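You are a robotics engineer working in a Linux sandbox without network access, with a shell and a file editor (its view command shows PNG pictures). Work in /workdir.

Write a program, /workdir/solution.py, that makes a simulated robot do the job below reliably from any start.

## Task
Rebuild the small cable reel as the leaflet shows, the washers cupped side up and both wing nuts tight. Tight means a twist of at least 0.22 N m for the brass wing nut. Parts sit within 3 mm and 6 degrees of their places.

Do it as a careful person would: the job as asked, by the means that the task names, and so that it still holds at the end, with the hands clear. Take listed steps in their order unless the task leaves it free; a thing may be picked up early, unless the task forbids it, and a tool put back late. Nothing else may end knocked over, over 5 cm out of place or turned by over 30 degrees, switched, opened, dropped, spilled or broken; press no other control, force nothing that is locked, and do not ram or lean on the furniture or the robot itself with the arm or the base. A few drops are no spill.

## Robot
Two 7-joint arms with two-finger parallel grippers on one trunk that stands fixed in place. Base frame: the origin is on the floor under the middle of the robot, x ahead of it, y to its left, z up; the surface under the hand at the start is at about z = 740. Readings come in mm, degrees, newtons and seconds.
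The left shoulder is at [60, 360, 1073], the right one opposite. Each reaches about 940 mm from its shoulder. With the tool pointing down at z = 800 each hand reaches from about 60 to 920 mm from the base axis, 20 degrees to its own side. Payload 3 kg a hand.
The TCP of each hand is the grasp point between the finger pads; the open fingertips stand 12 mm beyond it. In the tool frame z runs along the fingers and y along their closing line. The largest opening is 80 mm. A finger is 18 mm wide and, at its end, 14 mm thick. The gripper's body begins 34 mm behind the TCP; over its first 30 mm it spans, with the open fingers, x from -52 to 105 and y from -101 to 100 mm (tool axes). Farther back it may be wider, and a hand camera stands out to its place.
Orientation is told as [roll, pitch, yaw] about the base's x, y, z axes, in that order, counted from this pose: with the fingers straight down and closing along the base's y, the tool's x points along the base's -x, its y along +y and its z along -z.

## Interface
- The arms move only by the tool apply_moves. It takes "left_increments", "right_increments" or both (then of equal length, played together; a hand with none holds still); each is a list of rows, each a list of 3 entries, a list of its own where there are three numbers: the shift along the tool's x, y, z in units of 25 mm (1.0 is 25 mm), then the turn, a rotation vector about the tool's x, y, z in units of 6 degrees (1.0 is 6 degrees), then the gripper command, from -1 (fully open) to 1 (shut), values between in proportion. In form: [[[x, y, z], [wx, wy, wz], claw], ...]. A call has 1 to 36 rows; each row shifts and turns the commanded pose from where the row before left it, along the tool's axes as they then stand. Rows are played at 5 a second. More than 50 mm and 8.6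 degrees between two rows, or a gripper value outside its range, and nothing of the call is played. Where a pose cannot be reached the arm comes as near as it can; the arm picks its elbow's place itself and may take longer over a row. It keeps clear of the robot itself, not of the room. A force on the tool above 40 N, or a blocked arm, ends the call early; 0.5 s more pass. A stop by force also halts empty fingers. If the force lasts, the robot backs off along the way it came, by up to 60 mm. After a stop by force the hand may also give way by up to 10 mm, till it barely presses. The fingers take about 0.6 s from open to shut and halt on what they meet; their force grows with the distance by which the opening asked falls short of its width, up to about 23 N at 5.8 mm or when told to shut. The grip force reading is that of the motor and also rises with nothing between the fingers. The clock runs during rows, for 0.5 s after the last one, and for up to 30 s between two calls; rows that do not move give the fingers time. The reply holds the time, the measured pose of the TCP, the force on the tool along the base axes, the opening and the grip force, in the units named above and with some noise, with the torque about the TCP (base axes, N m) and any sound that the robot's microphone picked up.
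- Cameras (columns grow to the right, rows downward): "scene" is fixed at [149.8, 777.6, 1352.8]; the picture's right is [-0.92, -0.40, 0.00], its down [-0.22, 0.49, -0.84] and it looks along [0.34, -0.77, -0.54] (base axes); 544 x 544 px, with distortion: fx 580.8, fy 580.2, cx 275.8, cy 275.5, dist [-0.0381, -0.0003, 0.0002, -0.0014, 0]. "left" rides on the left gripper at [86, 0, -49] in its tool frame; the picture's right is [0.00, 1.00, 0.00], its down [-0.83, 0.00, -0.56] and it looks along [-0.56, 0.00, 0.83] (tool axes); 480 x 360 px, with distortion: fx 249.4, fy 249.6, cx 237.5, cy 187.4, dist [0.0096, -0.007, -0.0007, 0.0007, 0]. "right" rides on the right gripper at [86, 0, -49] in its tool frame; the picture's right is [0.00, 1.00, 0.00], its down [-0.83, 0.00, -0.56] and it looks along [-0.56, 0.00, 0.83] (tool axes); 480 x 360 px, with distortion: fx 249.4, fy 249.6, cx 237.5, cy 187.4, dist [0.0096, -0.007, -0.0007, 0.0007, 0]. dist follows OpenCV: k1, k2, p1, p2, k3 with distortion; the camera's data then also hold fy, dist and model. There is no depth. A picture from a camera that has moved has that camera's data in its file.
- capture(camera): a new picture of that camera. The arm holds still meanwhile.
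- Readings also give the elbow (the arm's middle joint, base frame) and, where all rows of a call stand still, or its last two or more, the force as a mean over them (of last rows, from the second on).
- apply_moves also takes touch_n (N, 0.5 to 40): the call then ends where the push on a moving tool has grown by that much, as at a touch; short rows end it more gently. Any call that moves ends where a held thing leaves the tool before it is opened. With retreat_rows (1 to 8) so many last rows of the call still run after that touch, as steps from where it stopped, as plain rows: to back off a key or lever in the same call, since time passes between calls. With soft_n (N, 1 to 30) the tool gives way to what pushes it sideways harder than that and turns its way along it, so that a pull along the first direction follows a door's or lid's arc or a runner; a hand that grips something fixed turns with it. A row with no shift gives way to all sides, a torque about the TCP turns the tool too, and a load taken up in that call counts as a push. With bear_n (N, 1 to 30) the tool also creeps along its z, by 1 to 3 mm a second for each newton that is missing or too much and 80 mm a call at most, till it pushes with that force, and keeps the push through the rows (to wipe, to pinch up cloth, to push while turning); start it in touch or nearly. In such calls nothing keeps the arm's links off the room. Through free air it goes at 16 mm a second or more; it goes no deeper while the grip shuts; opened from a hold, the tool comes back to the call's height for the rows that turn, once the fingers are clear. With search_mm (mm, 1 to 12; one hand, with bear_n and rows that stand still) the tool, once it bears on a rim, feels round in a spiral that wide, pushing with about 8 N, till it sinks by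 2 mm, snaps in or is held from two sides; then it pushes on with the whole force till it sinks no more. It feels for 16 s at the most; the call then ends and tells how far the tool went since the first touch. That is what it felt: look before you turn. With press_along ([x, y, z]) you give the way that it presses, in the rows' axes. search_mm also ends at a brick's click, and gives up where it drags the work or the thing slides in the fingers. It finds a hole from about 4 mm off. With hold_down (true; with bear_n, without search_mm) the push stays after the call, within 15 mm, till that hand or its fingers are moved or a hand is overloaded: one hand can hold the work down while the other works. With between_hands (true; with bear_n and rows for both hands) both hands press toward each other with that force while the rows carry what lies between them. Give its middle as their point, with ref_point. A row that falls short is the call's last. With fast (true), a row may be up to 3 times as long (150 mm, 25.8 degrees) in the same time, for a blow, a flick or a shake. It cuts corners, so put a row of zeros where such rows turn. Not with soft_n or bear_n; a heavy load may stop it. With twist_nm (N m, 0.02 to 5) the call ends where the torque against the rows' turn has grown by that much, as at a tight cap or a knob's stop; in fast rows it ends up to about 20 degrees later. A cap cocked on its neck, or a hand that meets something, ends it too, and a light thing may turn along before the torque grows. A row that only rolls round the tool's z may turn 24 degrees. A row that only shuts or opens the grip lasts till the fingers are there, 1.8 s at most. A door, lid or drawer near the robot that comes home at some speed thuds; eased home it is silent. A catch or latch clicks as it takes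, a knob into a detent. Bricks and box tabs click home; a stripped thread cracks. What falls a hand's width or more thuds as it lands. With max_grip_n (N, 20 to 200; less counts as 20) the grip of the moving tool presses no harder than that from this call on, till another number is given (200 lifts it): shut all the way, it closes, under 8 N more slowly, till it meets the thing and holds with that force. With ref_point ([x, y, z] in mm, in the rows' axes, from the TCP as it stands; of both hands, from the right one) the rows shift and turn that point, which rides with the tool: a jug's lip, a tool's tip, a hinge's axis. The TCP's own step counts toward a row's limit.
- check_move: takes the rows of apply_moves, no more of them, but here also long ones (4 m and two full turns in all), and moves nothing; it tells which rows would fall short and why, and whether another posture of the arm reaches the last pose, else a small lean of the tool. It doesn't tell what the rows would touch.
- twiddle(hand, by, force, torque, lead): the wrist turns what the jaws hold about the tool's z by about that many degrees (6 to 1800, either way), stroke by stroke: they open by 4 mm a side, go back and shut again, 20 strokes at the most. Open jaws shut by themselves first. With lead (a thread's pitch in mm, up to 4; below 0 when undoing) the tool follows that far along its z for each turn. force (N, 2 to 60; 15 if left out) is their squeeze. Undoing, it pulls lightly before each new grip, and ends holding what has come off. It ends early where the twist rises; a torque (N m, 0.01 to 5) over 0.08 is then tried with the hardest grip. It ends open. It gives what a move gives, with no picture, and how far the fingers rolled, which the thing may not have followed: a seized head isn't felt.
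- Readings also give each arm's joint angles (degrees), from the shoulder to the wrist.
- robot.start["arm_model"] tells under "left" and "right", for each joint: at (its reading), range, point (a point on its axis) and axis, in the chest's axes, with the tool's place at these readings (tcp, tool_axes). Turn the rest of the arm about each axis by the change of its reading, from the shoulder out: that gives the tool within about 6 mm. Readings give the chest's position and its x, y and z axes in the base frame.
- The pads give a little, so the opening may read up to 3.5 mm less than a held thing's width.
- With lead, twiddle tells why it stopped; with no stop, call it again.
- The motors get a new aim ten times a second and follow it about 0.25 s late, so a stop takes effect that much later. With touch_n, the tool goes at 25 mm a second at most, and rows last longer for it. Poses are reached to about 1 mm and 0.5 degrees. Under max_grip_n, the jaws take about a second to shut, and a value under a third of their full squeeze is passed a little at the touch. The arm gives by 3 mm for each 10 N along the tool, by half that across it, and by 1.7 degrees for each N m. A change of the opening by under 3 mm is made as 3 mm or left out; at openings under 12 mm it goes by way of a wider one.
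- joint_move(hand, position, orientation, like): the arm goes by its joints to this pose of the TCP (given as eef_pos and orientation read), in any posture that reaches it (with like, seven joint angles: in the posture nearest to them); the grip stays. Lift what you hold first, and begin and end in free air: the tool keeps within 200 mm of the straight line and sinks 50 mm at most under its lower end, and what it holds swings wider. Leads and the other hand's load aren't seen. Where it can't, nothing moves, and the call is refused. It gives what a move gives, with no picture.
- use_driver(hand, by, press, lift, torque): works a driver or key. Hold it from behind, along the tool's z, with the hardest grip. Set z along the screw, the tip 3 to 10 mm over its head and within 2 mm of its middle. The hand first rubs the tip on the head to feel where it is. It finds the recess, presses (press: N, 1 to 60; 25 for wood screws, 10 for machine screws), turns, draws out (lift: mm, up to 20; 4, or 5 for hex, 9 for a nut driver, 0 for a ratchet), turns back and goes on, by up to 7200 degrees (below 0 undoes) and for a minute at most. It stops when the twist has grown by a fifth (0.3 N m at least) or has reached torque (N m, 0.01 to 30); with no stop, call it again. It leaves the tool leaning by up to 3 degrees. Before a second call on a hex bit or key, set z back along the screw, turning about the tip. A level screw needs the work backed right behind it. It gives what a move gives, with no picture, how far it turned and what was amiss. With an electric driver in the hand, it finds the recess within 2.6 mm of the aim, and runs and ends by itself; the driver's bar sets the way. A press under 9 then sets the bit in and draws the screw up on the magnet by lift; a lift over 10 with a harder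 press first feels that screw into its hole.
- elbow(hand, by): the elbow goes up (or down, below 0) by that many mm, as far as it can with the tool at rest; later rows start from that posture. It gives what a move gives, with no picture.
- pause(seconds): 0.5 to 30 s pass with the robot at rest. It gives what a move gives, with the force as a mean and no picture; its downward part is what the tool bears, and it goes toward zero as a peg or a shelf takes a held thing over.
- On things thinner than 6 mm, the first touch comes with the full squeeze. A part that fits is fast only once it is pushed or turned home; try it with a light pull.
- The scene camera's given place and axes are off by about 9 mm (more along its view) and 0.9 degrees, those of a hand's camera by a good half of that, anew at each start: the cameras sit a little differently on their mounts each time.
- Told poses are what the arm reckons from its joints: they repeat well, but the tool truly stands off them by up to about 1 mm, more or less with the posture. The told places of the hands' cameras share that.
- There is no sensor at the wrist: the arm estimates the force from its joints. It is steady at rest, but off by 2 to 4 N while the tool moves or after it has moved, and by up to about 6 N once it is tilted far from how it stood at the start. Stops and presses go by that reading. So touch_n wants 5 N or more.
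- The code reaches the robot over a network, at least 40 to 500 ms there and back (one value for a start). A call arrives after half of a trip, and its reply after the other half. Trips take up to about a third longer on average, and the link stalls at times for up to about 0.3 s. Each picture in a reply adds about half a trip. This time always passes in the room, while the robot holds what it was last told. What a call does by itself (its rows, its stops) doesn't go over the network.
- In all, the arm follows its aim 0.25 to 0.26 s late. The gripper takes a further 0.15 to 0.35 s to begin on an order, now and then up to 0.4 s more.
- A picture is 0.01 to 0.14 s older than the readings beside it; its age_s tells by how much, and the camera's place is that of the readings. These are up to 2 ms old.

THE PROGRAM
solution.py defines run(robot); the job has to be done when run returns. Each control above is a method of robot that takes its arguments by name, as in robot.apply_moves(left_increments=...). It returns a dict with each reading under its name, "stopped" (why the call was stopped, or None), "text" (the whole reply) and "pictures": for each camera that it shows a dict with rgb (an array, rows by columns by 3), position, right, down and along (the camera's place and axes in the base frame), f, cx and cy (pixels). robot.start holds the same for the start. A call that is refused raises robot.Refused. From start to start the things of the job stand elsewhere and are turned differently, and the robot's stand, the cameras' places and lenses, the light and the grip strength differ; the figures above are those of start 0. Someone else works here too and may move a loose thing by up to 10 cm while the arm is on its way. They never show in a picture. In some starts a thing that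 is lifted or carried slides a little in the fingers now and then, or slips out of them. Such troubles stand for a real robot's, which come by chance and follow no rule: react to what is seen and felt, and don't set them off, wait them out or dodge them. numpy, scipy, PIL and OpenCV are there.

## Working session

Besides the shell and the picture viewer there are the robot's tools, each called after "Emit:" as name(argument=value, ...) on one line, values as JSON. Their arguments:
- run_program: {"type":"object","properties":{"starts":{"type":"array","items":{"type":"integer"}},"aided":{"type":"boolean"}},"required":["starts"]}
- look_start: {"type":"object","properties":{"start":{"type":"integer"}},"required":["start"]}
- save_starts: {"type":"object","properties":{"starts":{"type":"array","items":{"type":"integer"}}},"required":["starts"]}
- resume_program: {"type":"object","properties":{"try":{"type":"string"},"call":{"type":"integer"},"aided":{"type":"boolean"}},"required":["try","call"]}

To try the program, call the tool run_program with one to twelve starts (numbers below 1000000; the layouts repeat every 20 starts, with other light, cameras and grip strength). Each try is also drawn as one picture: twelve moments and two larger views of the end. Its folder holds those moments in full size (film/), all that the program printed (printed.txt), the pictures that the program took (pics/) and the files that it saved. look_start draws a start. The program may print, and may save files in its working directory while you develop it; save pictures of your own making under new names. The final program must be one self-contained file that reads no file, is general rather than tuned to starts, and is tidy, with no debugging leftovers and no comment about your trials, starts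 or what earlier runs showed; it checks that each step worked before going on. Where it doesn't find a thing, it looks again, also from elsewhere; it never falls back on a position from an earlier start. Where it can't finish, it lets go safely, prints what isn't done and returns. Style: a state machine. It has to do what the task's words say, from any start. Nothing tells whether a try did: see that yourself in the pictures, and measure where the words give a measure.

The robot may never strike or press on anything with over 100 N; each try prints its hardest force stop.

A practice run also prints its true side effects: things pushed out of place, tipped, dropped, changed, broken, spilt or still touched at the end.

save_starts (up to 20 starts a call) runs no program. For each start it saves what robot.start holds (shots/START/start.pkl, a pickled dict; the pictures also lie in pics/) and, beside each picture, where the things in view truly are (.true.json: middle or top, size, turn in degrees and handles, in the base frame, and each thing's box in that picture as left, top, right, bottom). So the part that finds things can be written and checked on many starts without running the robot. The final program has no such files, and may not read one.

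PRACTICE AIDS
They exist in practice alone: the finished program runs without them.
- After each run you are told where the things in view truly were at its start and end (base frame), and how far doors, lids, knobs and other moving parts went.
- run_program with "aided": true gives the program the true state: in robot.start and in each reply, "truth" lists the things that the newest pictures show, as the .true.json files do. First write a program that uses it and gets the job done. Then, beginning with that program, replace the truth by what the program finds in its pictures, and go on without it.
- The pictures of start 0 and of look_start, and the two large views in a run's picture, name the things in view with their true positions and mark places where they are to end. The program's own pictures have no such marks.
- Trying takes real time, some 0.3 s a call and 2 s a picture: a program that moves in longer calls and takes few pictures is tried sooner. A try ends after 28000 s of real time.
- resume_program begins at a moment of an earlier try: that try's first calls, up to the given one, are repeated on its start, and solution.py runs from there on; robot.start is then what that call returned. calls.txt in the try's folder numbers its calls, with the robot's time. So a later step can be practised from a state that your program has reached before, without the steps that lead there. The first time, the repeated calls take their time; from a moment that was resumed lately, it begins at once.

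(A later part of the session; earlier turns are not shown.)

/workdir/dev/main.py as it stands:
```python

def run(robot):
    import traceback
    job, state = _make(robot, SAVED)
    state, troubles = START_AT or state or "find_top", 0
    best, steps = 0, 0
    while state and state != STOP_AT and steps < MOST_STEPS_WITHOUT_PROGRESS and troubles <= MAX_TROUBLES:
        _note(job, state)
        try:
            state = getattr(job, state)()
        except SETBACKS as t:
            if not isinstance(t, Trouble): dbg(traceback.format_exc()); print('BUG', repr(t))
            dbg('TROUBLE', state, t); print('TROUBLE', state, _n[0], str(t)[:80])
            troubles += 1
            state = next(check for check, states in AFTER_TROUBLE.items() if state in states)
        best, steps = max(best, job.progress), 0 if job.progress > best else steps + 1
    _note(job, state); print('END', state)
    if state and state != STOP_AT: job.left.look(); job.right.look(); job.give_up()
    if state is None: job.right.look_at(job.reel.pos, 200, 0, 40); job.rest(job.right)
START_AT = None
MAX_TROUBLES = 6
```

```bash
cd /workdir && cat src/h_nuts.py
```

```text
    # ------------------------------------------------------------ wing nuts

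    def round_nuts(self, numbers):
        """Solids that take in the nuts on these bolts, however they are turned."""
        return [np.vstack([disc(self.bolt_tip(k) + rise * UP, radius) for rise, radius in ((-15, 11.0), (-4, 21.0), (12, 21.0))]) for k in numbers]

    def spot_nut(self, view, within=math.inf):
        """Notes where the view shows a loose wing nut no farther than that from the reel's middle, and what lies beside it."""
        relief = self.relief()
        places = [relief.hit(view, pixel, 8.0) for pixel, _ in brass_patches(view, 40, known=self.round_nuts(self.nuts_on))]
        places = [p for p in places if norm((p - self.base.pos)[:2]) < within and p[0] < self.base.pos[0] + 260.0]
        dbg("  nuts", places)
        if places:
            places.sort(key=lambda p: norm(p - self.stand_top))
            self.place, self.beside = places[0], [disc(p + 14 * UP, NUT_SPAN / 2) for p in places[1:]]
        return bool(places)

    def find_nut(self):
        if not any(map(self.spot_nut, self.searching())):
            raise Trouble("no wing nut is to be seen")
        return "take_nut"

    def close_views(self, place):
        """Two views of a wing nut from different sides, from where little of it is hidden."""
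        hand, relief, tools = self.right, self.relief(), {}
        for yaw in range(-135, 136, 30):
            tools[yaw] = hand.viewpoint(place, 150, hand.easy_yaw(place) + yaw, 30)
            while relief.room(tools[yaw], hand.gap) < 10.0:
                tools[yaw] = tools[yaw].shifted(-10.0 * tools[yaw].axes @ CAMERA_AXIS)
        costs = {yaw: relief.hidden(tool, disc(place, 15.0)) + 0.02 * abs(yaw) + 0.1 * max(0.0, hand.stretch(tool) - EASY_STRETCH) for yaw, tool in tools.items()}
        pairs = [(a, b) for a, b in itertools.combinations(tools, 2) if 60 <= b - a <= 120]
        for yaw in min(pairs, key=lambda pair: costs[pair[0]] + costs[pair[1]] + 0.1 * abs(pair[1] - pair[0] - 90) + 0.01 * abs(sum(pair))):
            self.go_over(hand, tools[yaw])
            yield hand.look()

    def silhouettes(self, views, place, level):
        """What the views show of the brass at this place, without the tips of the bolts and the nuts that sit elsewhere."""
        tips = [np.vstack([disc(self.bolt_tip(k) - depth * UP, 4.5) for depth in (0, 4)]) for k in (0, 1)]
        others = self.round_nuts(k for k in self.nuts_on if norm(self.bolt_tip(k) - place) > 10.0)
        return [Silhouette(view, place, 30.0, level, others).without(tips + others) for view in views]

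    def sits_on_bolt(self, nut, number):
        offset = nut.pos - self.bolt_tip(number)
        return nut.tilt < 20.0 and norm(offset[:2]) < 5.0 and offset[2] < -4.5

    def nut_grips(self, nut):
        """Ways to take the nut from above: cost, tool pose, width, opening, how far the fingers reach past it, and the next state."""
        hand, relief = self.right, self.relief(*self.beside)
        tips = ((-NUT_SPAN / 2, 0, WING_TIP_HEIGHT), (NUT_SPAN / 2, 0, WING_TIP_HEIGHT))
        leans = (0, -8, -14, -20, -26) if nut.tilt > 12 else (0,)
        ways = [(tips, 9.0, offset, roll, lean, 2 * abs(offset) + 10 * (1 - roll)) for offset in (0, -4, 4) for roll in (1.0, 0.5, 0.0) for lean in leans]
        if 70 < nut.tilt < 105:
            ways += [(((0, 0, 0), (0, 0, 16.5)), spare, 0, 0.0, 0, 36 - spare) for spare in (16.0, 11.0)]
        if nut.tilt > 30:
            ways += [(((side * 20.3, 0, 14.2), (side * 12.0, 0, 20.4)), 9.0, 0, 0.0, 0, 45) for side in (-1, 1)]
        for (ends, spare, offset, roll, lean, bother), flip in itertools.product(ways, (90, -90)):
            a, b = nut.out(ends)
            axes = tool_axes((0, 0, heading(b - a) + flip))
            along = (b - a) @ axes
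            axes = axes @ turn(roll=np.clip(roll * math.degrees(math.atan(along[2] / along[1])), -35, 35)) @ turn(pitch=lean)
            width, askew = np.abs((b - a) @ axes)[1:]
            deepest = Pose((a + b) / 2, axes) @ Pose((offset, 0, askew / 2 + 10.0 - FINGERTIP))
            depth = next((d for d in np.arange(10.0, 1.9, -0.5) if relief.room(deepest.backed(10.0 - d), width, width + spare) >= 0), None)
            if depth is None:
                continue
            errand, pitch = "lay_nut", upright_pitch(nut.axes[:, 2] @ axes)
            if ends is tips and -20 < pitch < STEEPEST_PITCH + 26:
                errand = "set_nut" if nut.tilt < 12 else "stand_nut"
                bother += 0.8 * max(0.0, pitch - STEEPEST_PITCH - 10)
            tool = deepest.backed(10.0 - depth)
            cost = bother + 70 * (errand == "lay_nut") + 0.2 * abs(lean) + 2 * askew - 6 * min(depth, 6.0) + hand.strain(tool)
            yield cost, tool, width, width + spare, depth, errand

    def take_nut(self):
        hand = self.right
        nuts = find_nuts(self.silhouettes(list(self.close_views(self.place)), self.place, BRASS))
        self.nuts_on = [k for k in (0, 1) if k in self.nuts_on or any(self.sits_on_bolt(nut, k) for nut in nuts)]
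        nuts = [nut for nut in nuts if not any(self.sits_on_bolt(nut, k) for k in (0, 1))]
        if not nuts:
            return self.next_small_part()
        nut = max(nuts, key=lambda nut: nut.out(NUT_MIDDLE)[2] - 0.1 * norm(nut.pos - self.place))
        self.beside = self.beside + nut_parts(*(other for other in nuts if other is not nut))
        grips = list(self.nut_grips(nut))
        if not grips:
            return self.shove(nut.out(np.vstack(NUT_PARTS)))
        cost, tool, width, opening, depth, errand = min(grips, key=lambda grip: grip[0])
        dbg("  nut grip", cost, tool.pos, 180 - tool.tilt, width, depth, errand)
        hand.set_gap(opening)
        self.go_over(hand, tool.backed(32))
        seen = self.sight_nut_again(nut)
        tool = tool.shifted(at_height(seen.out(NUT_MIDDLE) - nut.out(NUT_MIDDLE), 0))
        hand.steer(tool.backed(depth + 16))
        hand.sink(tool.backed(-1.0 if depth < 5 else 0.7), 2.0, 5.0)
        dbg("  down", hand.true_pos - tool.pos)
        if hand.true_pos[2] > tool.pos[2] + max(2.5, depth - 1.5):
            raise Trouble("the fingers met something over the wing nut")
        self.grip(hand, seen, width, errand)
        dbg("  gap", hand.gap)
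        hand.go(hand.aim.backed(10), hand.aim.backed(10).raised(15), step=10)
        return errand

    def sight_nut_again(self, nut):
        """The nut's pose as seen from just above it, if it shows clearly from there."""
        with suppress(Trouble):
            seen, misfit = fit_nut([Silhouette(self.right.look(), nut.out(NUT_MIDDLE), 10.0)], nut, (1, 1, 1, 2, 2, 2))
            dbg("  nut seen", seen.pos - nut.pos, misfit)
            nut = seen if misfit < 0.2 else nut
        return nut

    def sight_held_nut(self, view):
        """Corrects the nut's place in the hand, if enough of it shows. Upright, it can only have slid down or toward a finger."""
        guess = view.tool @ self.held
        if view.hand.gap < 3.0:
            raise Trouble("the wing nut has left the fingers")
        if self.width > NUT_SPAN - 5.0:
            nut, misfit = fit_nut([Silhouette(view, guess.out(NUT_MIDDLE), 20.0)], guess, (2, 2, 2, 8, 8, 8) if guess.tilt > 12 else (1, 0.02, 3, 1, 1, 1))
            held = view.tool.inverse() @ nut
            dbg("  held nut", held.pos, held.axes[:, 2], held.axes[:, 0], misfit)
            if misfit < 0.35:
                self.held = held

    def lay_nut(self):
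        """Lays the nut on the stand with its lower wing over the edge, where the fingers get at the tips of both wings."""
        hand, relief = self.right, self.relief()
        self.sight_held_nut(hand.look())
        bore = TOOL_DOWN @ self.held.axes[:, 2]
        axes = spin(np.cross(bore, UP) / norm(np.cross(bore, UP)) * np.clip(-math.degrees(math.asin(bore[2])), -30, 30)) @ TOOL_DOWN
        plans = []
        for yaw in range(0, 360, 10):
            tool = Pose((0, 0, 0), turn(yaw=yaw) @ axes)
            nut = tool @ self.held
            wing = -np.sign(nut.axes[2, 0]) * nut.axes[:, 0]
            tool = tool.shifted(self.stand_top + (STAND_RADIUS - 12.5) * toward(heading(wing)) + 8 * UP - nut.out((0, 0, 14)))
            down = -np.sign(nut.axes[2, 1]) * nut.axes[:, 1]
            regrip = np.c_[nut.axes[:, 2], np.cross(down, nut.axes[:, 2]), down] @ turn(pitch=-20)
            regrip = Pose((tool @ self.held).out((0, 0, WING_TIP_HEIGHT)), regrip)
            plans.append((2 * hand.strain(regrip) + max(0.0, -5.0 - relief.room(regrip, 50.0)), tool))
        return self.put_nut_on_stand(plans)

    def put_nut_on_stand(self, plans):
        self.place = self.lower_onto_stand(plans, NUT_PARTS[0], np.vstack(NUT_PARTS)).out(NUT_MIDDLE)
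        return "take_nut"

    def stand_nut(self):
        self.sight_held_nut(self.right.look())
        return self.put_nut_on_stand(self.tipping_plans(min(STEEPEST_PITCH, upright_pitch(self.held.axes[:, 2])), 20.0))

    def set_nut(self):
        hand, number = self.right, min({0, 1} - set(self.nuts_on))
        yaw = hand.easy_yaw(self.base.pos) + 15
        self.held = Pose(self.held.pos, [[0, 1, 0], [1, 0, 0], [0, 0, -1]])
        self.sight_held_nut(hand.look())
        self.go_over(hand, self.over_bolt(number, 28, yaw))
        view = hand.look()
        self.sight_held_nut(view)
        self.sight_reel(view, [block(view.tool @ self.held, (-20, -9, -1), (20, 9, 22))])
        hand.steer(self.over_bolt(number, 12, yaw))
        self.slip_over(hand, lambda rise: self.over_bolt(number, rise, yaw), 3.0, -5.0, -9.0, 5.0)
        dbg("  nut off", (hand.tool @ self.held).pos - self.bolt_tip(number))
        self.release(hand, 14.0)
        self.nuts_on.append(number)
        return "run_down"

    def sight_nut_on_bolt(self, number):
        """Where the nut is on its bolt, and which way its wings point; None if it does not plainly sit there."""
        self.right.set_gap(NUT_SPAN + 14)
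        views = list(self.close_views(self.bolt_tip(number)))
        self.sight_reel(views[1])
        tip = self.bolt_tip(number)
        silhouettes = self.silhouettes(views, tip, PALE_BRASS)
        guess = min((Pose(tip - 13 * UP, yaw=yaw) for yaw in range(0, 180, 15)), key=partial(nut_misfit, silhouettes))
        nut, misfit = fit_nut(silhouettes, guess, (1, 1, 5, 1, 1, 20))
        dbg("  nut on bolt", nut.pos - tip, nut.tilt, nut.yaw, wrap(nut.yaw - self.base.yaw, 180), misfit)
        return Pose(at_height((tip + nut.pos) / 2, nut.pos[2]), yaw=nut.yaw) if misfit < 0.3 and self.sits_on_bolt(nut, number) else None

    def clamp_nut(self, hand, foot, yaw):
        """Takes the nut by its barrel, so that the fingers' edges drive the wings."""
        tool = Pose(foot + (FINGERTIP + 6.5) * UP, tool_axes((0, 0, yaw)))
        hand.go(tool)
        hand.steer(tool)
        hand.open_to(0)
        if abs(hand.gap - 14.5) > 3:
            raise Trouble("the fingers are not on the nut's barrel")

    def reel_swing(self, hand):
        """Keeps track of the reel while the hand is at a nut; gives how far it has turned along since the last look."""
        seen, share = fit(Flange(), [hand.look()], self.reel, (4, 4, 0.5, 0, 0, 6), (14, 8, 4, 2, 1.5), [block(self.reel, (-55, -21, 0), (55, 21, 24))])
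        dbg("  swing", seen.pos - self.reel.pos, wrap(seen.yaw - self.reel.yaw), share)
        if share < 0.4:
            raise Trouble("the reel has slipped")
        swing, self.base = wrap(self.base.yaw - seen.yaw), seen.at(self.base.pos[2])
        return swing

    def spin_nut(self, hand, end, step):
        """Turns the nut on to the end, that far between two looks, and keeps the reel from straying; False if it takes the reel along."""
        while hand.angles[2] > end + 1:
            swing, stray = min(step, hand.angles[2] - end), (self.base.pos - self.home)[:2]
            back = -np.clip(norm(stray) - MOST_SLIDE, 0.0, 1.5 * swing / 180) * toward(heading(stray))
            hand.go(hand.aim.turned(swing / 2).shifted(back / 2), hand.aim.turned(swing).shifted(back - THREAD_LEAD * swing / 360 * UP))
            self.idle_twists.append(hand.read("torque")[2])
            if self.reel_swing(hand) > 6.0:
                return False
        return True

    def twist_home(self, hand, end):
        """Turns the nut on in short steps and presses the reel on the table meanwhile; True if it gets tight.

        The press is straight down, and lighter than what makes the fingers slide down the barrel.
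        A nut that drags the pressed reel round with it is tight, whatever the arm feels.
        """
        press = hand.read("ft_force") + np.clip(0.5 * hand.read("grasp_force"), 11.0, 18.0) * UP
        lowest = hand.true_pos[2] - 1.6

        def twist_after(swing):
            hand.go(hand.aim.shifted((hand.read("ft_force") - press) / ARM_STIFFNESS).turned(swing))
            dbg("  twist", swing, hand.read("torque")[2] - np.median(self.idle_twists), hand.read("ft_force") - press, hand.true_pos[2] - lowest)
            return hand.read("torque")[2] - np.median(self.idle_twists)

        twists, swings, tight = [twist_after(0), twist_after(0)], [0.0], False
        self.reel_swing(hand)
        while not tight and hand.angles[2] > end + 1 and hand.true_pos[2] > lowest:
            twists.append(twist_after(4 if twists[-1] > SNUG_TWIST else 8))
            swings.append(self.reel_swing(hand) if twists[-1] > SNUG_TWIST else 0.0)
            tight = np.median(twists[-3:]) >= FIRM_TWIST or (sum(swings[-2:]) > 3.0 and np.mean(twists[-2:]) > TIGHT_TWIST)
        for _ in range(3):
            if twists[-1] > SNUG_TWIST:
                twists.append(twist_after(-1.5))
        hand.go(hand.aim.at(hand.true_pos[2]))
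        return tight

    def screw(self, number, nut, runs_freely):
        """Turns the nut, half a turn at a time, till it is tight."""
        hand = self.right
        easy, yaw, seat = hand.easy_yaw(nut.pos), nut.yaw + 5, self.base.pos[2] + NUT_SEAT
        offset, slack = at_height(nut.pos - self.bolt_tip(number), 0), nut.pos[2] - seat
        for stroke in range(24):
            start = easy + 65 + wrap(yaw - easy - 65, 180)
            end = max(start - 180, easy - 145)
            foot = at_height(self.bolt_tip(number) + offset, seat + max(slack, 0.0))
            if stroke == 0:
                self.go_over(hand, Pose(foot + 50 * UP, tool_axes((0, 0, start))))
            self.clamp_nut(hand, foot, start)
            if runs_freely and slack > 1.7:
                runs_freely, tight = self.spin_nut(hand, end, 180 if slack > 3.0 else 30), False
            else:
                tight = self.twist_home(hand, end)
            dbg("  stroke", stroke, slack, hand.true_pos, hand.read("ft_force"), hand.read("torque")[2], hand.gap, hand.read("grasp_force"))
            hand.open_to(NUT_SPAN + 14)
            if tight:
                hand.go(hand.aim.raised(45))
                return
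            yaw = hand.angles[2]
            slack -= THREAD_LEAD * (start - yaw) / 360
        raise Trouble("the nut does not come down")

    def sight_seated_nut(self, number):
        """The pose of a nut that counts as tight; if it is not down on its washer, it no longer does."""
        nut = self.sight_nut_on_bolt(number)
        if nut is None or nut.pos[2] > self.base.pos[2] + NUT_SEAT + 1.8:
            self.nuts_tight = [k for k in self.nuts_tight if k != number]
            raise Trouble("a wing nut is not down on its washer")
        return nut

    def run_down(self):
        number = min(set(self.nuts_on) - set(self.nuts_tight))
        nut = self.sight_nut_on_bolt(number)
        if nut is None:
            self.nuts_on.remove(number)
            self.place, self.beside = self.bolt_tip(number), []
            return "take_nut"
        self.screw(number, nut, True)
        self.locate_reel(self.right)
        self.sight_seated_nut(number)
        self.nuts_tight.append(number)
        return self.next_small_part()

    def tighten(self):
        """Tries both nuts again, with the fingers clear of the washers and the reel drawn together."""
        for number in self.nuts_tight:
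            self.screw(number, self.sight_seated_nut(number), False)
        return "finish"

    def finish(self):
        self.locate_reel(self.right)
        for number in (0, 1):
            self.sight_seated_nut(number)
        self.rest(self.right)
        print("The reel is rebuilt and both wing nuts are tight.")
        return None
```

```bash
cd /workdir; ls; ls src dev; wc -l src/*.py; cat dev/build.sh; ls runs | tail -15; ls runs/056_start82 | head -40
```

```text
__pycache__
dev
m.png
m0.png
m12.png
m18.png
m2.png
m6.png
pics
runs
shots
solution.py
src
src_bak11
src_v1
start0
t.py
dev:
at.py
b1.py
b2.py
b3.py
base.py
build.sh
c1.py
c2.py
c3.py
c4.py
crop.py
drop.py
e1.py
e2.py
e3.py
e4.py
ed.py
el.py
fk.py
fw.py
g1.py
hooks.py
jt.py
k.py
leans.py
lg.sh
ls.py
ls1.py
main.py
mont.py
n1.py
nb.py
off.py
p1.py
r1.py
r2.py
s1.py
s2.py
s3.py
slip.py
st.py
t1.py
t2.py
t3.py
t4.py
t5.py
tl.sh
topv.py
touch.py
tp.py
tv.py
tw.py
vis.py
vm.py
w1.py
x.py

src:
a_motion.py
b_vision.py
c_parts.py
c_parts2.py
d_job.py
e_staves.py
f_top.py
g_washers.py
h_nuts.py
i_run.py
   417 src/a_motion.py
   294 src/b_vision.py
   453 src/c_parts.py
   119 src/c_parts2.py
   210 src/d_job.py
   276 src/e_staves.py
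   165 src/f_top.py
   224 src/g_washers.py
   290 src/h_nuts.py
    50 src/i_run.py
  2498 total
#!/bin/bash
# usage: build.sh [stop_state] [state file] [extra dev file]
cd /workdir
{ cat src/*.py dev/hooks.py; echo "STOP_AT = '${1}'"; if [ -n "$2" ]; then echo "SAVED = $(cat $2)"; else echo "SAVED = None"; fi; cat dev/main.py; [ -n "$3" ] && cat $3; } > solution.py
python3 -m py_compile solution.py && echo built
052_start74
052_start78
053_start71
054_start71
055_start63
056_start80
056_start82
056_start84
056_start88
056_start90
056_start92
056_start93
056_start95
056_start96
056_start97
calls.txt
film
film.png
log.txt
pics
printed.txt
solution.py
state000.txt
state009.txt
state017.txt
state021.txt
state027.txt
state029.txt
state034.txt
state036.txt
state048.txt
state053.txt
state058.txt
state060.txt
state072.txt
state077.txt
state082.txt
state085.txt
state098.txt
state102.txt
state107.txt
state109.txt
state121.txt
state127.txt
state137.txt
state143.txt
state145.txt
state150.txt
state153.txt
state166.txt
state173.txt
state181.txt
state182.txt
state186.txt
state190.txt
```

```bash
cd /workdir; cat src/a_motion.py
```

```text
"""Rebuilds the small cable reel: six staves, top flange, two washers, two wing nuts."""
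import itertools
import math
from contextlib import suppress
from copy import copy
from functools import partial

import cv2
import numpy as np
from scipy.ndimage import map_coordinates
from scipy.spatial.transform import Rotation

UP = np.array([0.0, 0.0, 1.0])
TOOL_DOWN = np.diag([-1.0, 1.0, -1.0])
CAMERA_PLACE = np.array([86.0, 0.0, -49.0])
CAMERA_AXIS = np.array([-0.562, 0.0, 0.827])
CAMERA_SLANT = 34.2
SHOULDER = {"left": np.array([60.0, 360.0, 1073.0]), "right": np.array([60.0, -360.0, 1073.0])}
FINGERTIP, FINGER_WIDTH = 12.0, 18.0
WRIST_BEHIND, WRIST_ASIDE, WRIST_RADIUS = 207.0, 88.0, 80.0
UPPER_ARM, FOREARM, ELBOW_OFFSET = 326.0, 393.0, 82.0
LEAST_STRETCH, EASY_STRETCH = 235.0, 690.0
MOST_WINDING = {"left": 85.0, "right": 55.0}


class Trouble(Exception):
    """A step did not work out."""


def vec(*values):
    return np.array(values, float)


def norm(v):
    return float(np.linalg.norm(v))


def wrap(angle, period=360.0):
    return (angle + period / 2) % period - period / 2


def heading(v):
    return math.degrees(math.atan2(v[1], v[0]))


def toward(angle):
    return vec(math.cos(math.radians(angle)), math.sin(math.radians(angle)), 0.0)


def turn(roll=0.0, pitch=0.0, yaw=0.0):
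    return Rotation.from_euler("xyz", [roll, pitch, yaw], degrees=True).as_matrix()


def spin(rotvec):
    return Rotation.from_rotvec(rotvec, degrees=True).as_matrix()


def rotvec_of(matrix):
    return Rotation.from_matrix(matrix).as_rotvec(degrees=True)


def tool_axes(angles):
    return turn(*angles) @ TOOL_DOWN


def angles_of(axes, near_yaw):
    angles = Rotation.from_matrix(axes @ TOOL_DOWN).as_euler("xyz", degrees=True)
    angles[2] = near_yaw + wrap(angles[2] - near_yaw)
    return angles


def at_height(p, z):
    return vec(p[0], p[1], z)


def off_segment(p, a, b):
    """How far p is from the line between a and b."""
    part = np.clip((p - a) @ (b - a) / ((b - a) @ (b - a)), 0.0, 1.0)
    return norm(p - a - part * (b - a))


class Link:
    """The robot and its newest readings."""

    def __init__(self, robot):
        self.robot = robot
        self.reading = dict(robot.start)
        self.stopped = None

    def call(self, name, **arguments):
        try:
            reply = getattr(self.robot, name)(**arguments)
        except self.robot.Refused as refusal:
            reply = {"stopped": f"refused: {refusal}", "text": ""}
        self.reading.update(reply)
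        self.stopped = reply["stopped"]
        return reply

    def move(self, rows, **options):
        """Plays the rows of one hand or both; True if all of them ran and the last was reached."""
        for first in range(0, max(map(len, rows.values())), 36):
            reply = self.call("apply_moves", **{f"{hand.side}_increments": own[first:first + 36] for hand, own in rows.items()}, **options)
            if self.stopped:
                break
        if not self.stopped and "out of reach" in reply["text"] and any(hand.is_short for hand in rows):
            self.stopped = "out of reach"
            for hand in rows:
                hand.is_stuck = hand.is_short
        for hand in rows if self.stopped else ():
            hand.sync()
        return not self.stopped


class Hand:
    """One arm. Keeps the commanded pose; its yaw counts on past a full turn, as the wrist does."""

    def __init__(self, link, side):
        self.link, self.side, self.handedness = link, side, 1.0 if side == "left" else -1.0
        self.camera_fix, self.colour_cast = np.zeros(6), np.zeros(3, np.float32)
        self.claw, self.is_stuck = -1.0, False
        self.sync()
        self.mount = self.tool.inverse() @ camera_pose(link.reading["pictures"][side])

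    def read(self, name):
        return np.array(self.link.reading[f"{self.side}_{name}"], float)

    @property
    def gap(self):
        return float(self.read("finger_gap"))

    @property
    def true_pos(self):
        return self.read("eef_pos")

    @property
    def true_axes(self):
        return tool_axes(self.read("orientation"))

    @property
    def tool(self):
        return Pose(self.true_pos, self.true_axes)

    @property
    def aim(self):
        return Pose(self.pos, self.axes)

    @property
    def axes(self):
        return tool_axes(self.angles)

    def bearing(self, p):
        return heading(np.asarray(p) - SHOULDER[self.side])

    def wrist_yaw(self):
        return self.bearing(self.true_pos) + self.handedness * self.read("joint angles")[6]

    def easy_yaw(self, p):
        """The yaw at which the wrist is in the middle of its range, with the tool at p."""
        return self.bearing(p) - 45.0 * self.handedness

    def steep_yaw(self, p):
        """A yaw at which the camera can look straight down on p: for a far place it has to be on the far side of the hand."""
        if norm((p - SHOULDER[self.side])[:2]) < 500.0:
            return self.bearing(p)
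        return self.bearing(p) - 160.0 * self.handedness

    def wrist(self, pose):
        """Where the wrist is, seen from the shoulder, with the tool in this pose."""
        along = pose.axes[:, 2]
        arm = pose.pos - WRIST_BEHIND * along - SHOULDER[self.side]
        aside = arm - (arm @ along) * along
        return arm - WRIST_ASIDE * aside / max(norm(aside), 1e-6)

    def stretch(self, pose):
        return norm(self.wrist(pose))

    def elbow_ahead(self, pose):
        """How far the raised elbow is ahead of the shoulder with the tool in this pose."""
        span = self.stretch(pose)
        opening = math.acos(np.clip((UPPER_ARM ** 2 + span ** 2 - FOREARM ** 2) / (2 * UPPER_ARM * span), -1.0, 1.0))
        return UPPER_ARM * math.cos(math.asin(self.wrist(pose)[2] / span) + opening)

    def swings_wide(self, pose):
        """Whether the right elbow, wound as the arm now is, would stand out toward the wall with the tool in this pose."""
        bearing, ahead = heading(self.wrist(pose)), self.elbow_ahead(pose)
        wound = np.clip(self.read("joint angles")[0] - (heading(self.wrist(self.aim)) + bearing) / 2, 0.0, 75.0)
        aside = min(0.0, ahead - ELBOW_OFFSET) * math.tan(math.radians(wound))
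        return self.side == "right" and aside < -20.0 and (ahead * toward(bearing) + aside * toward(bearing + 90))[1] < -70.0

    def angles_for(self, pose):
        return angles_of(pose.axes, self.easy_yaw(pose.pos))

    def strain(self, *poses):
        """How awkward the worst of these tool poses is; above 100 it is hardly in reach."""
        costs = []
        for pose in poses:
            twist = abs(self.angles_for(pose)[2] - self.easy_yaw(pose.pos))
            outward = math.degrees(math.asin(pose.axes[:, 2] @ toward(self.bearing(pose.pos))))
            wrist_bend = max(0.0, 0.14 * (norm((pose.pos - SHOULDER[self.side])[:2]) - 330.0))
            stretch = max(0.0, self.stretch(pose) - 665.0)
            costs.append(2.0 * stretch + 15.0 * max(0.0, stretch - 40.0) + 0.02 * twist + 10.0 * max(0.0, twist - 143.0) + max(0.0, outward - wrist_bend))
        return max(costs)

    @property
    def is_short(self):
        return norm(self.true_pos - self.pos) > 3.0 or norm(rotvec_of(self.true_axes.T @ self.axes)) > 2.0

    def sync(self):
        self.pos, self.angles = self.true_pos, angles_of(self.true_axes, self.wrist_yaw())

    def row_to(self, pos, angles):
        """The row that leads to this pose, which becomes the commanded one."""
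        axes = self.axes
        row = [list(axes.T @ (pos - self.pos) / 25.0), list(rotvec_of(axes.T @ tool_axes(angles)) / 6.0), self.claw]
        self.pos, self.angles = np.array(pos, float), np.array(angles, float)
        return row

    def rows_to(self, pos=None, angles=None, step=40.0, count=None):
        p0, a0 = self.pos, self.angles
        shift = np.zeros(3) if pos is None else np.asarray(pos, float) - p0
        swing = np.zeros(3) if angles is None else np.asarray(angles, float) - a0
        if count is None:
            count = max(1, math.ceil(norm(shift) / step), math.ceil((abs(swing[0]) + norm(swing[1:])) / 8.3))
        return [self.row_to(p0 + shift * k / count, a0 + swing * k / count) for k in range(1, count + 1)]

    def still(self, count=1):
        return [[[0.0, 0.0, 0.0], [0.0, 0.0, 0.0], self.claw] for _ in range(count)]

    def play(self, rows, **options):
        return self.link.move({self: rows}, **options)

    def rows_through(self, poses, step=40.0):
        return [row for pose in poses for row in self.rows_to(pose.pos, self.angles_for(pose), step)]

    def go(self, *poses, step=40.0):
        """Goes through free air by way of these poses."""
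        if not self.play(self.rows_through(poses, step) + self.still(2)):
            raise Trouble(f"the {self.side} hand did not get through: {self.link.stopped}")

    def reaches(self, *poses):
        """Whether the arm would get through these poses; nothing moves."""
        before = self.pos, self.angles
        rows = [row for pose in poses for row in self.rows_to(pose.pos, self.angles_for(pose), count=36 // len(poses))]
        self.pos, self.angles = before
        reply = self.link.call("check_move", **{f"{self.side}_increments": rows})
        dbg("  check", reply["text"][:200])
        return not any("fall short" in key for key in reply)

    def led(self, pose):
        """The pose to ask for so as to get to this one, if the arm goes on lagging as it does now."""
        return Pose(pose.pos + self.pos - self.true_pos, self.axes @ self.true_axes.T @ pose.axes)

    def steer(self, pose, step=10.0):
        self.go(self.led(pose), step=step)

    def feel(self, pose, step=4.0, force=8.0):
        """Goes slowly to the pose; False if it meets something on the way. The felt force may jump, so a stop far short of it has to come twice."""
        for _ in range(2):
            gap = self.gap
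            arrived = self.play(self.rows_through([self.led(pose)], step), touch_n=force)
            if arrived or norm(self.true_pos - pose.pos) < 5.0 or abs(self.gap - gap) > 3.0:
                break
        return arrived

    def sink(self, pose, step, force):
        """Feels its way down to the pose; if it touches something, it lifts just clear, so that the fingers shut freely."""
        lag = self.pos - self.true_pos
        if not self.feel(pose, step, force) or self.true_pos[2] > pose.pos[2] + 0.6:
            self.go(Pose(self.true_pos + lag + 0.5 * UP, self.axes))

    def column(self, foot, head):
        """Easy poses on the way up from the foot to the head."""
        count = math.ceil((head.pos[2] - foot.pos[2] - 5.0) / 40.0)
        return [self.pushed_out(foot.shifted((head.pos - foot.pos) * k / count)) for k in range(1, count + 1)]

    def rise(self, height, step=40.0):
        self.go(*self.column(self.aim, self.drawn_in(self.aim.at(height))), step=step)

    def travel(self, pose, height):
        """Goes up to the height, across, and down to the pose."""
        if self.swings_wide(pose) or (self.is_wound and not self.is_close(pose.pos)):
            self.unwind(pose)
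            height = max(height, self.pos[2])
        way_up, way_down = self.column(self.aim, self.aim.at(height)), [*reversed(self.column(pose, self.drawn_in(pose.at(height)))), pose]
        self.go(*way_up, *self.detour([self.aim, *way_up][-1], way_down[0]), *way_down)
        self.raise_elbow()

    def detour(self, start, end):
        """Poses to go by where the straight way between these two would stretch the arm too far."""
        first, last = self.angles_for(start), self.angles_for(end)
        poses = [Pose(start.pos + part * (end.pos - start.pos), tool_axes(first + part * (last - first))) for part in np.linspace(0.1, 0.9, 9)]
        most = max(EASY_STRETCH, self.stretch(start), self.stretch(end)) + 10.0
        return [self.drawn_in(pose) for pose in poses] if max(map(self.stretch, poses)) > most else []

    def is_close(self, p):
        """Whether the arm has to fold up tight for this place."""
        return norm((p - SHOULDER[self.side])[:2]) < 370.0

    def raise_elbow(self):
        """An elbow that has swung far to one side may meet the robot's trunk or a wall."""
        elbow = self.read("elbow") - SHOULDER[self.side]
        inward = -self.handedness * np.cross(toward(self.bearing(self.tool.backed(WRIST_BEHIND).pos)), elbow)[2]
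        if inward < -50.0 or (inward > 110.0 and not self.is_close(self.pos)):
            self.link.call("elbow", hand=self.side, by=200)

    @property
    def is_wound(self):
        """Folding up winds the joints against each other, after which the elbow swings wide and the reach is poor."""
        upper_arm, forearm = np.abs(self.read("joint angles")[[2, 4]])
        return upper_arm > MOST_WINDING[self.side] or forearm > 115.0

    def loosen(self):
        if self.is_wound:
            self.unwind(self.aim)

    def unwind(self, goal):
        """Turns the joints back to an easy posture, high above the table and toward the goal."""
        self.rise(CLEAR_HEIGHT + 30.0)
        bearing, yaw = self.bearing(goal.pos), self.angles_for(goal)[2]
        station = at_height(SHOULDER[self.side] + 550.0 * toward(bearing), CLEAR_HEIGHT + 90.0)
        like = [bearing, 7.0, 0.0, 122.0, 0.0, 51.0, self.handedness * (yaw - bearing)]
        self.link.call("joint_move", hand=self.side, position=list(station), orientation=[0.0, 0.0, wrap(yaw)], like=like)
        self.sync()

    def pushed_out(self, pose):
        """The pose, shifted away from the shoulder if the right arm would have to fold up tight; low down it is shifted less."""
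        for _ in range(int(pose.pos[2] - TABLE - 90.0) // 4 if self.side == "right" else 0):
            if self.stretch(pose) > LEAST_STRETCH and self.elbow_ahead(pose) > -30.0 and not self.swings_wide(pose):
                break
            pose = pose.shifted(5.0 * toward(self.bearing(pose.pos)))
        return pose

    def drawn_in(self, pose):
        """The pose, shifted toward the shoulder if it is too far away."""
        while self.stretch(pose) > EASY_STRETCH:
            pose = pose.shifted(-5.0 * toward(self.bearing(pose.pos)))
        return pose

    def set_gap(self, gap):
        self.claw = float(np.clip(1.0 - gap / 40.0, -1.0, 1.0))

    def open_to(self, gap):
        self.set_gap(gap)
        self.play(self.still())

    def look(self):
        picture = self.link.call("capture", camera=self.side)["pictures"][self.side]
        return View(picture, self)

    def viewpoint(self, target, distance, yaw, slant):
        """The pose from which the camera sees the target from that far, slanting that much from straight down.

        If that is too far from the shoulder or too near, the view leans toward it or away.
        """
        poses = []
        for lean in sorted(range(-16, 31, 2), key=abs):
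            axes = spin(lean * np.cross(toward(self.bearing(target)), UP)) @ tool_axes((0.0, CAMERA_SLANT - slant, yaw))
            poses.append(Pose(target - axes @ (distance * CAMERA_AXIS + CAMERA_PLACE), axes))
        return self.drawn_in(min(poses, key=lambda pose: max(0.0, LEAST_STRETCH - self.stretch(pose), self.stretch(pose) - EASY_STRETCH)))

    def look_at(self, target, distance, yaw, slant, height=None):
        pose = self.viewpoint(target, distance, yaw, slant)
        self.travel(pose, pose.pos[2] if height is None else height)
        return self.look()


class Pair:
    """Both open hands at opposite sides of a flange's rim; they move as if the flange were between them."""

    def __init__(self, hands, grips, flange, spread, half_turn):
        self.hands, self.grips, self.half_turn = hands, grips, half_turn
        self.link = hands[0].link
        self.aim, self.spread = flange, spread

    def tools(self, flange, spread):
        apart = spread * toward(heading(self.grips[0].pos - self.grips[1].pos))
        return [flange @ self.grips[0].shifted(apart), flange @ self.grips[1].shifted(-apart)]

    def middle(self, places):
        """Where the flange is with the tools at these places."""
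        tools = [tool.pos for tool in self.tools(self.aim, self.spread)]
        swing = wrap(heading(places[0] - places[1]) - heading(tools[0] - tools[1]))
        return self.aim.shifted(np.mean(places, 0) - np.mean(tools, 0)).turned(swing)

    @property
    def flange(self):
        return self.middle([hand.true_pos for hand in self.hands])

    @property
    def squeeze(self):
        """By how much each hand is kept from coming nearer to the other."""
        left, right = self.hands
        return (norm(left.true_pos - right.true_pos) - norm(left.pos - right.pos)) / 2

    def led(self, flange):
        """The pose to ask for so as to get the flange there, if the arms go on lagging as they do now."""
        return flange.shifted(self.aim.pos - self.flange.pos).turned(wrap(self.aim.yaw - self.flange.yaw))

    def carry(self, *flanges, spread=None, step=15.0, **options):
        """True if the hands got there."""
        rows = {hand: [] for hand in self.hands}
        for flange in flanges:
            shift, swing = flange.pos - self.aim.pos, wrap(flange.yaw - self.aim.yaw)
            widen = 0.0 if spread is None else spread - self.spread
            count = max(1, math.ceil(max(norm(shift), abs(widen), 3.0 * abs(swing)) / step))
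            for part in np.arange(1, count + 1) / count:
                between = Pose(self.aim.pos + part * shift, yaw=self.aim.yaw + part * swing)
                for hand, tool in zip(self.hands, self.tools(between, self.spread + part * widen)):
                    rows[hand].append(hand.row_to(tool.pos, angles_of(tool.axes, hand.angles[2])))
            self.aim, self.spread = flange, self.spread + widen
        if not self.link.move({hand: own + hand.still(2) for hand, own in rows.items()}, **options):
            self.aim = self.flange
        return not self.link.stopped

    def go(self, *flanges, **options):
        if not self.carry(*flanges, **options):
            raise Trouble(f"the hands did not get through: {self.link.stopped}")
```

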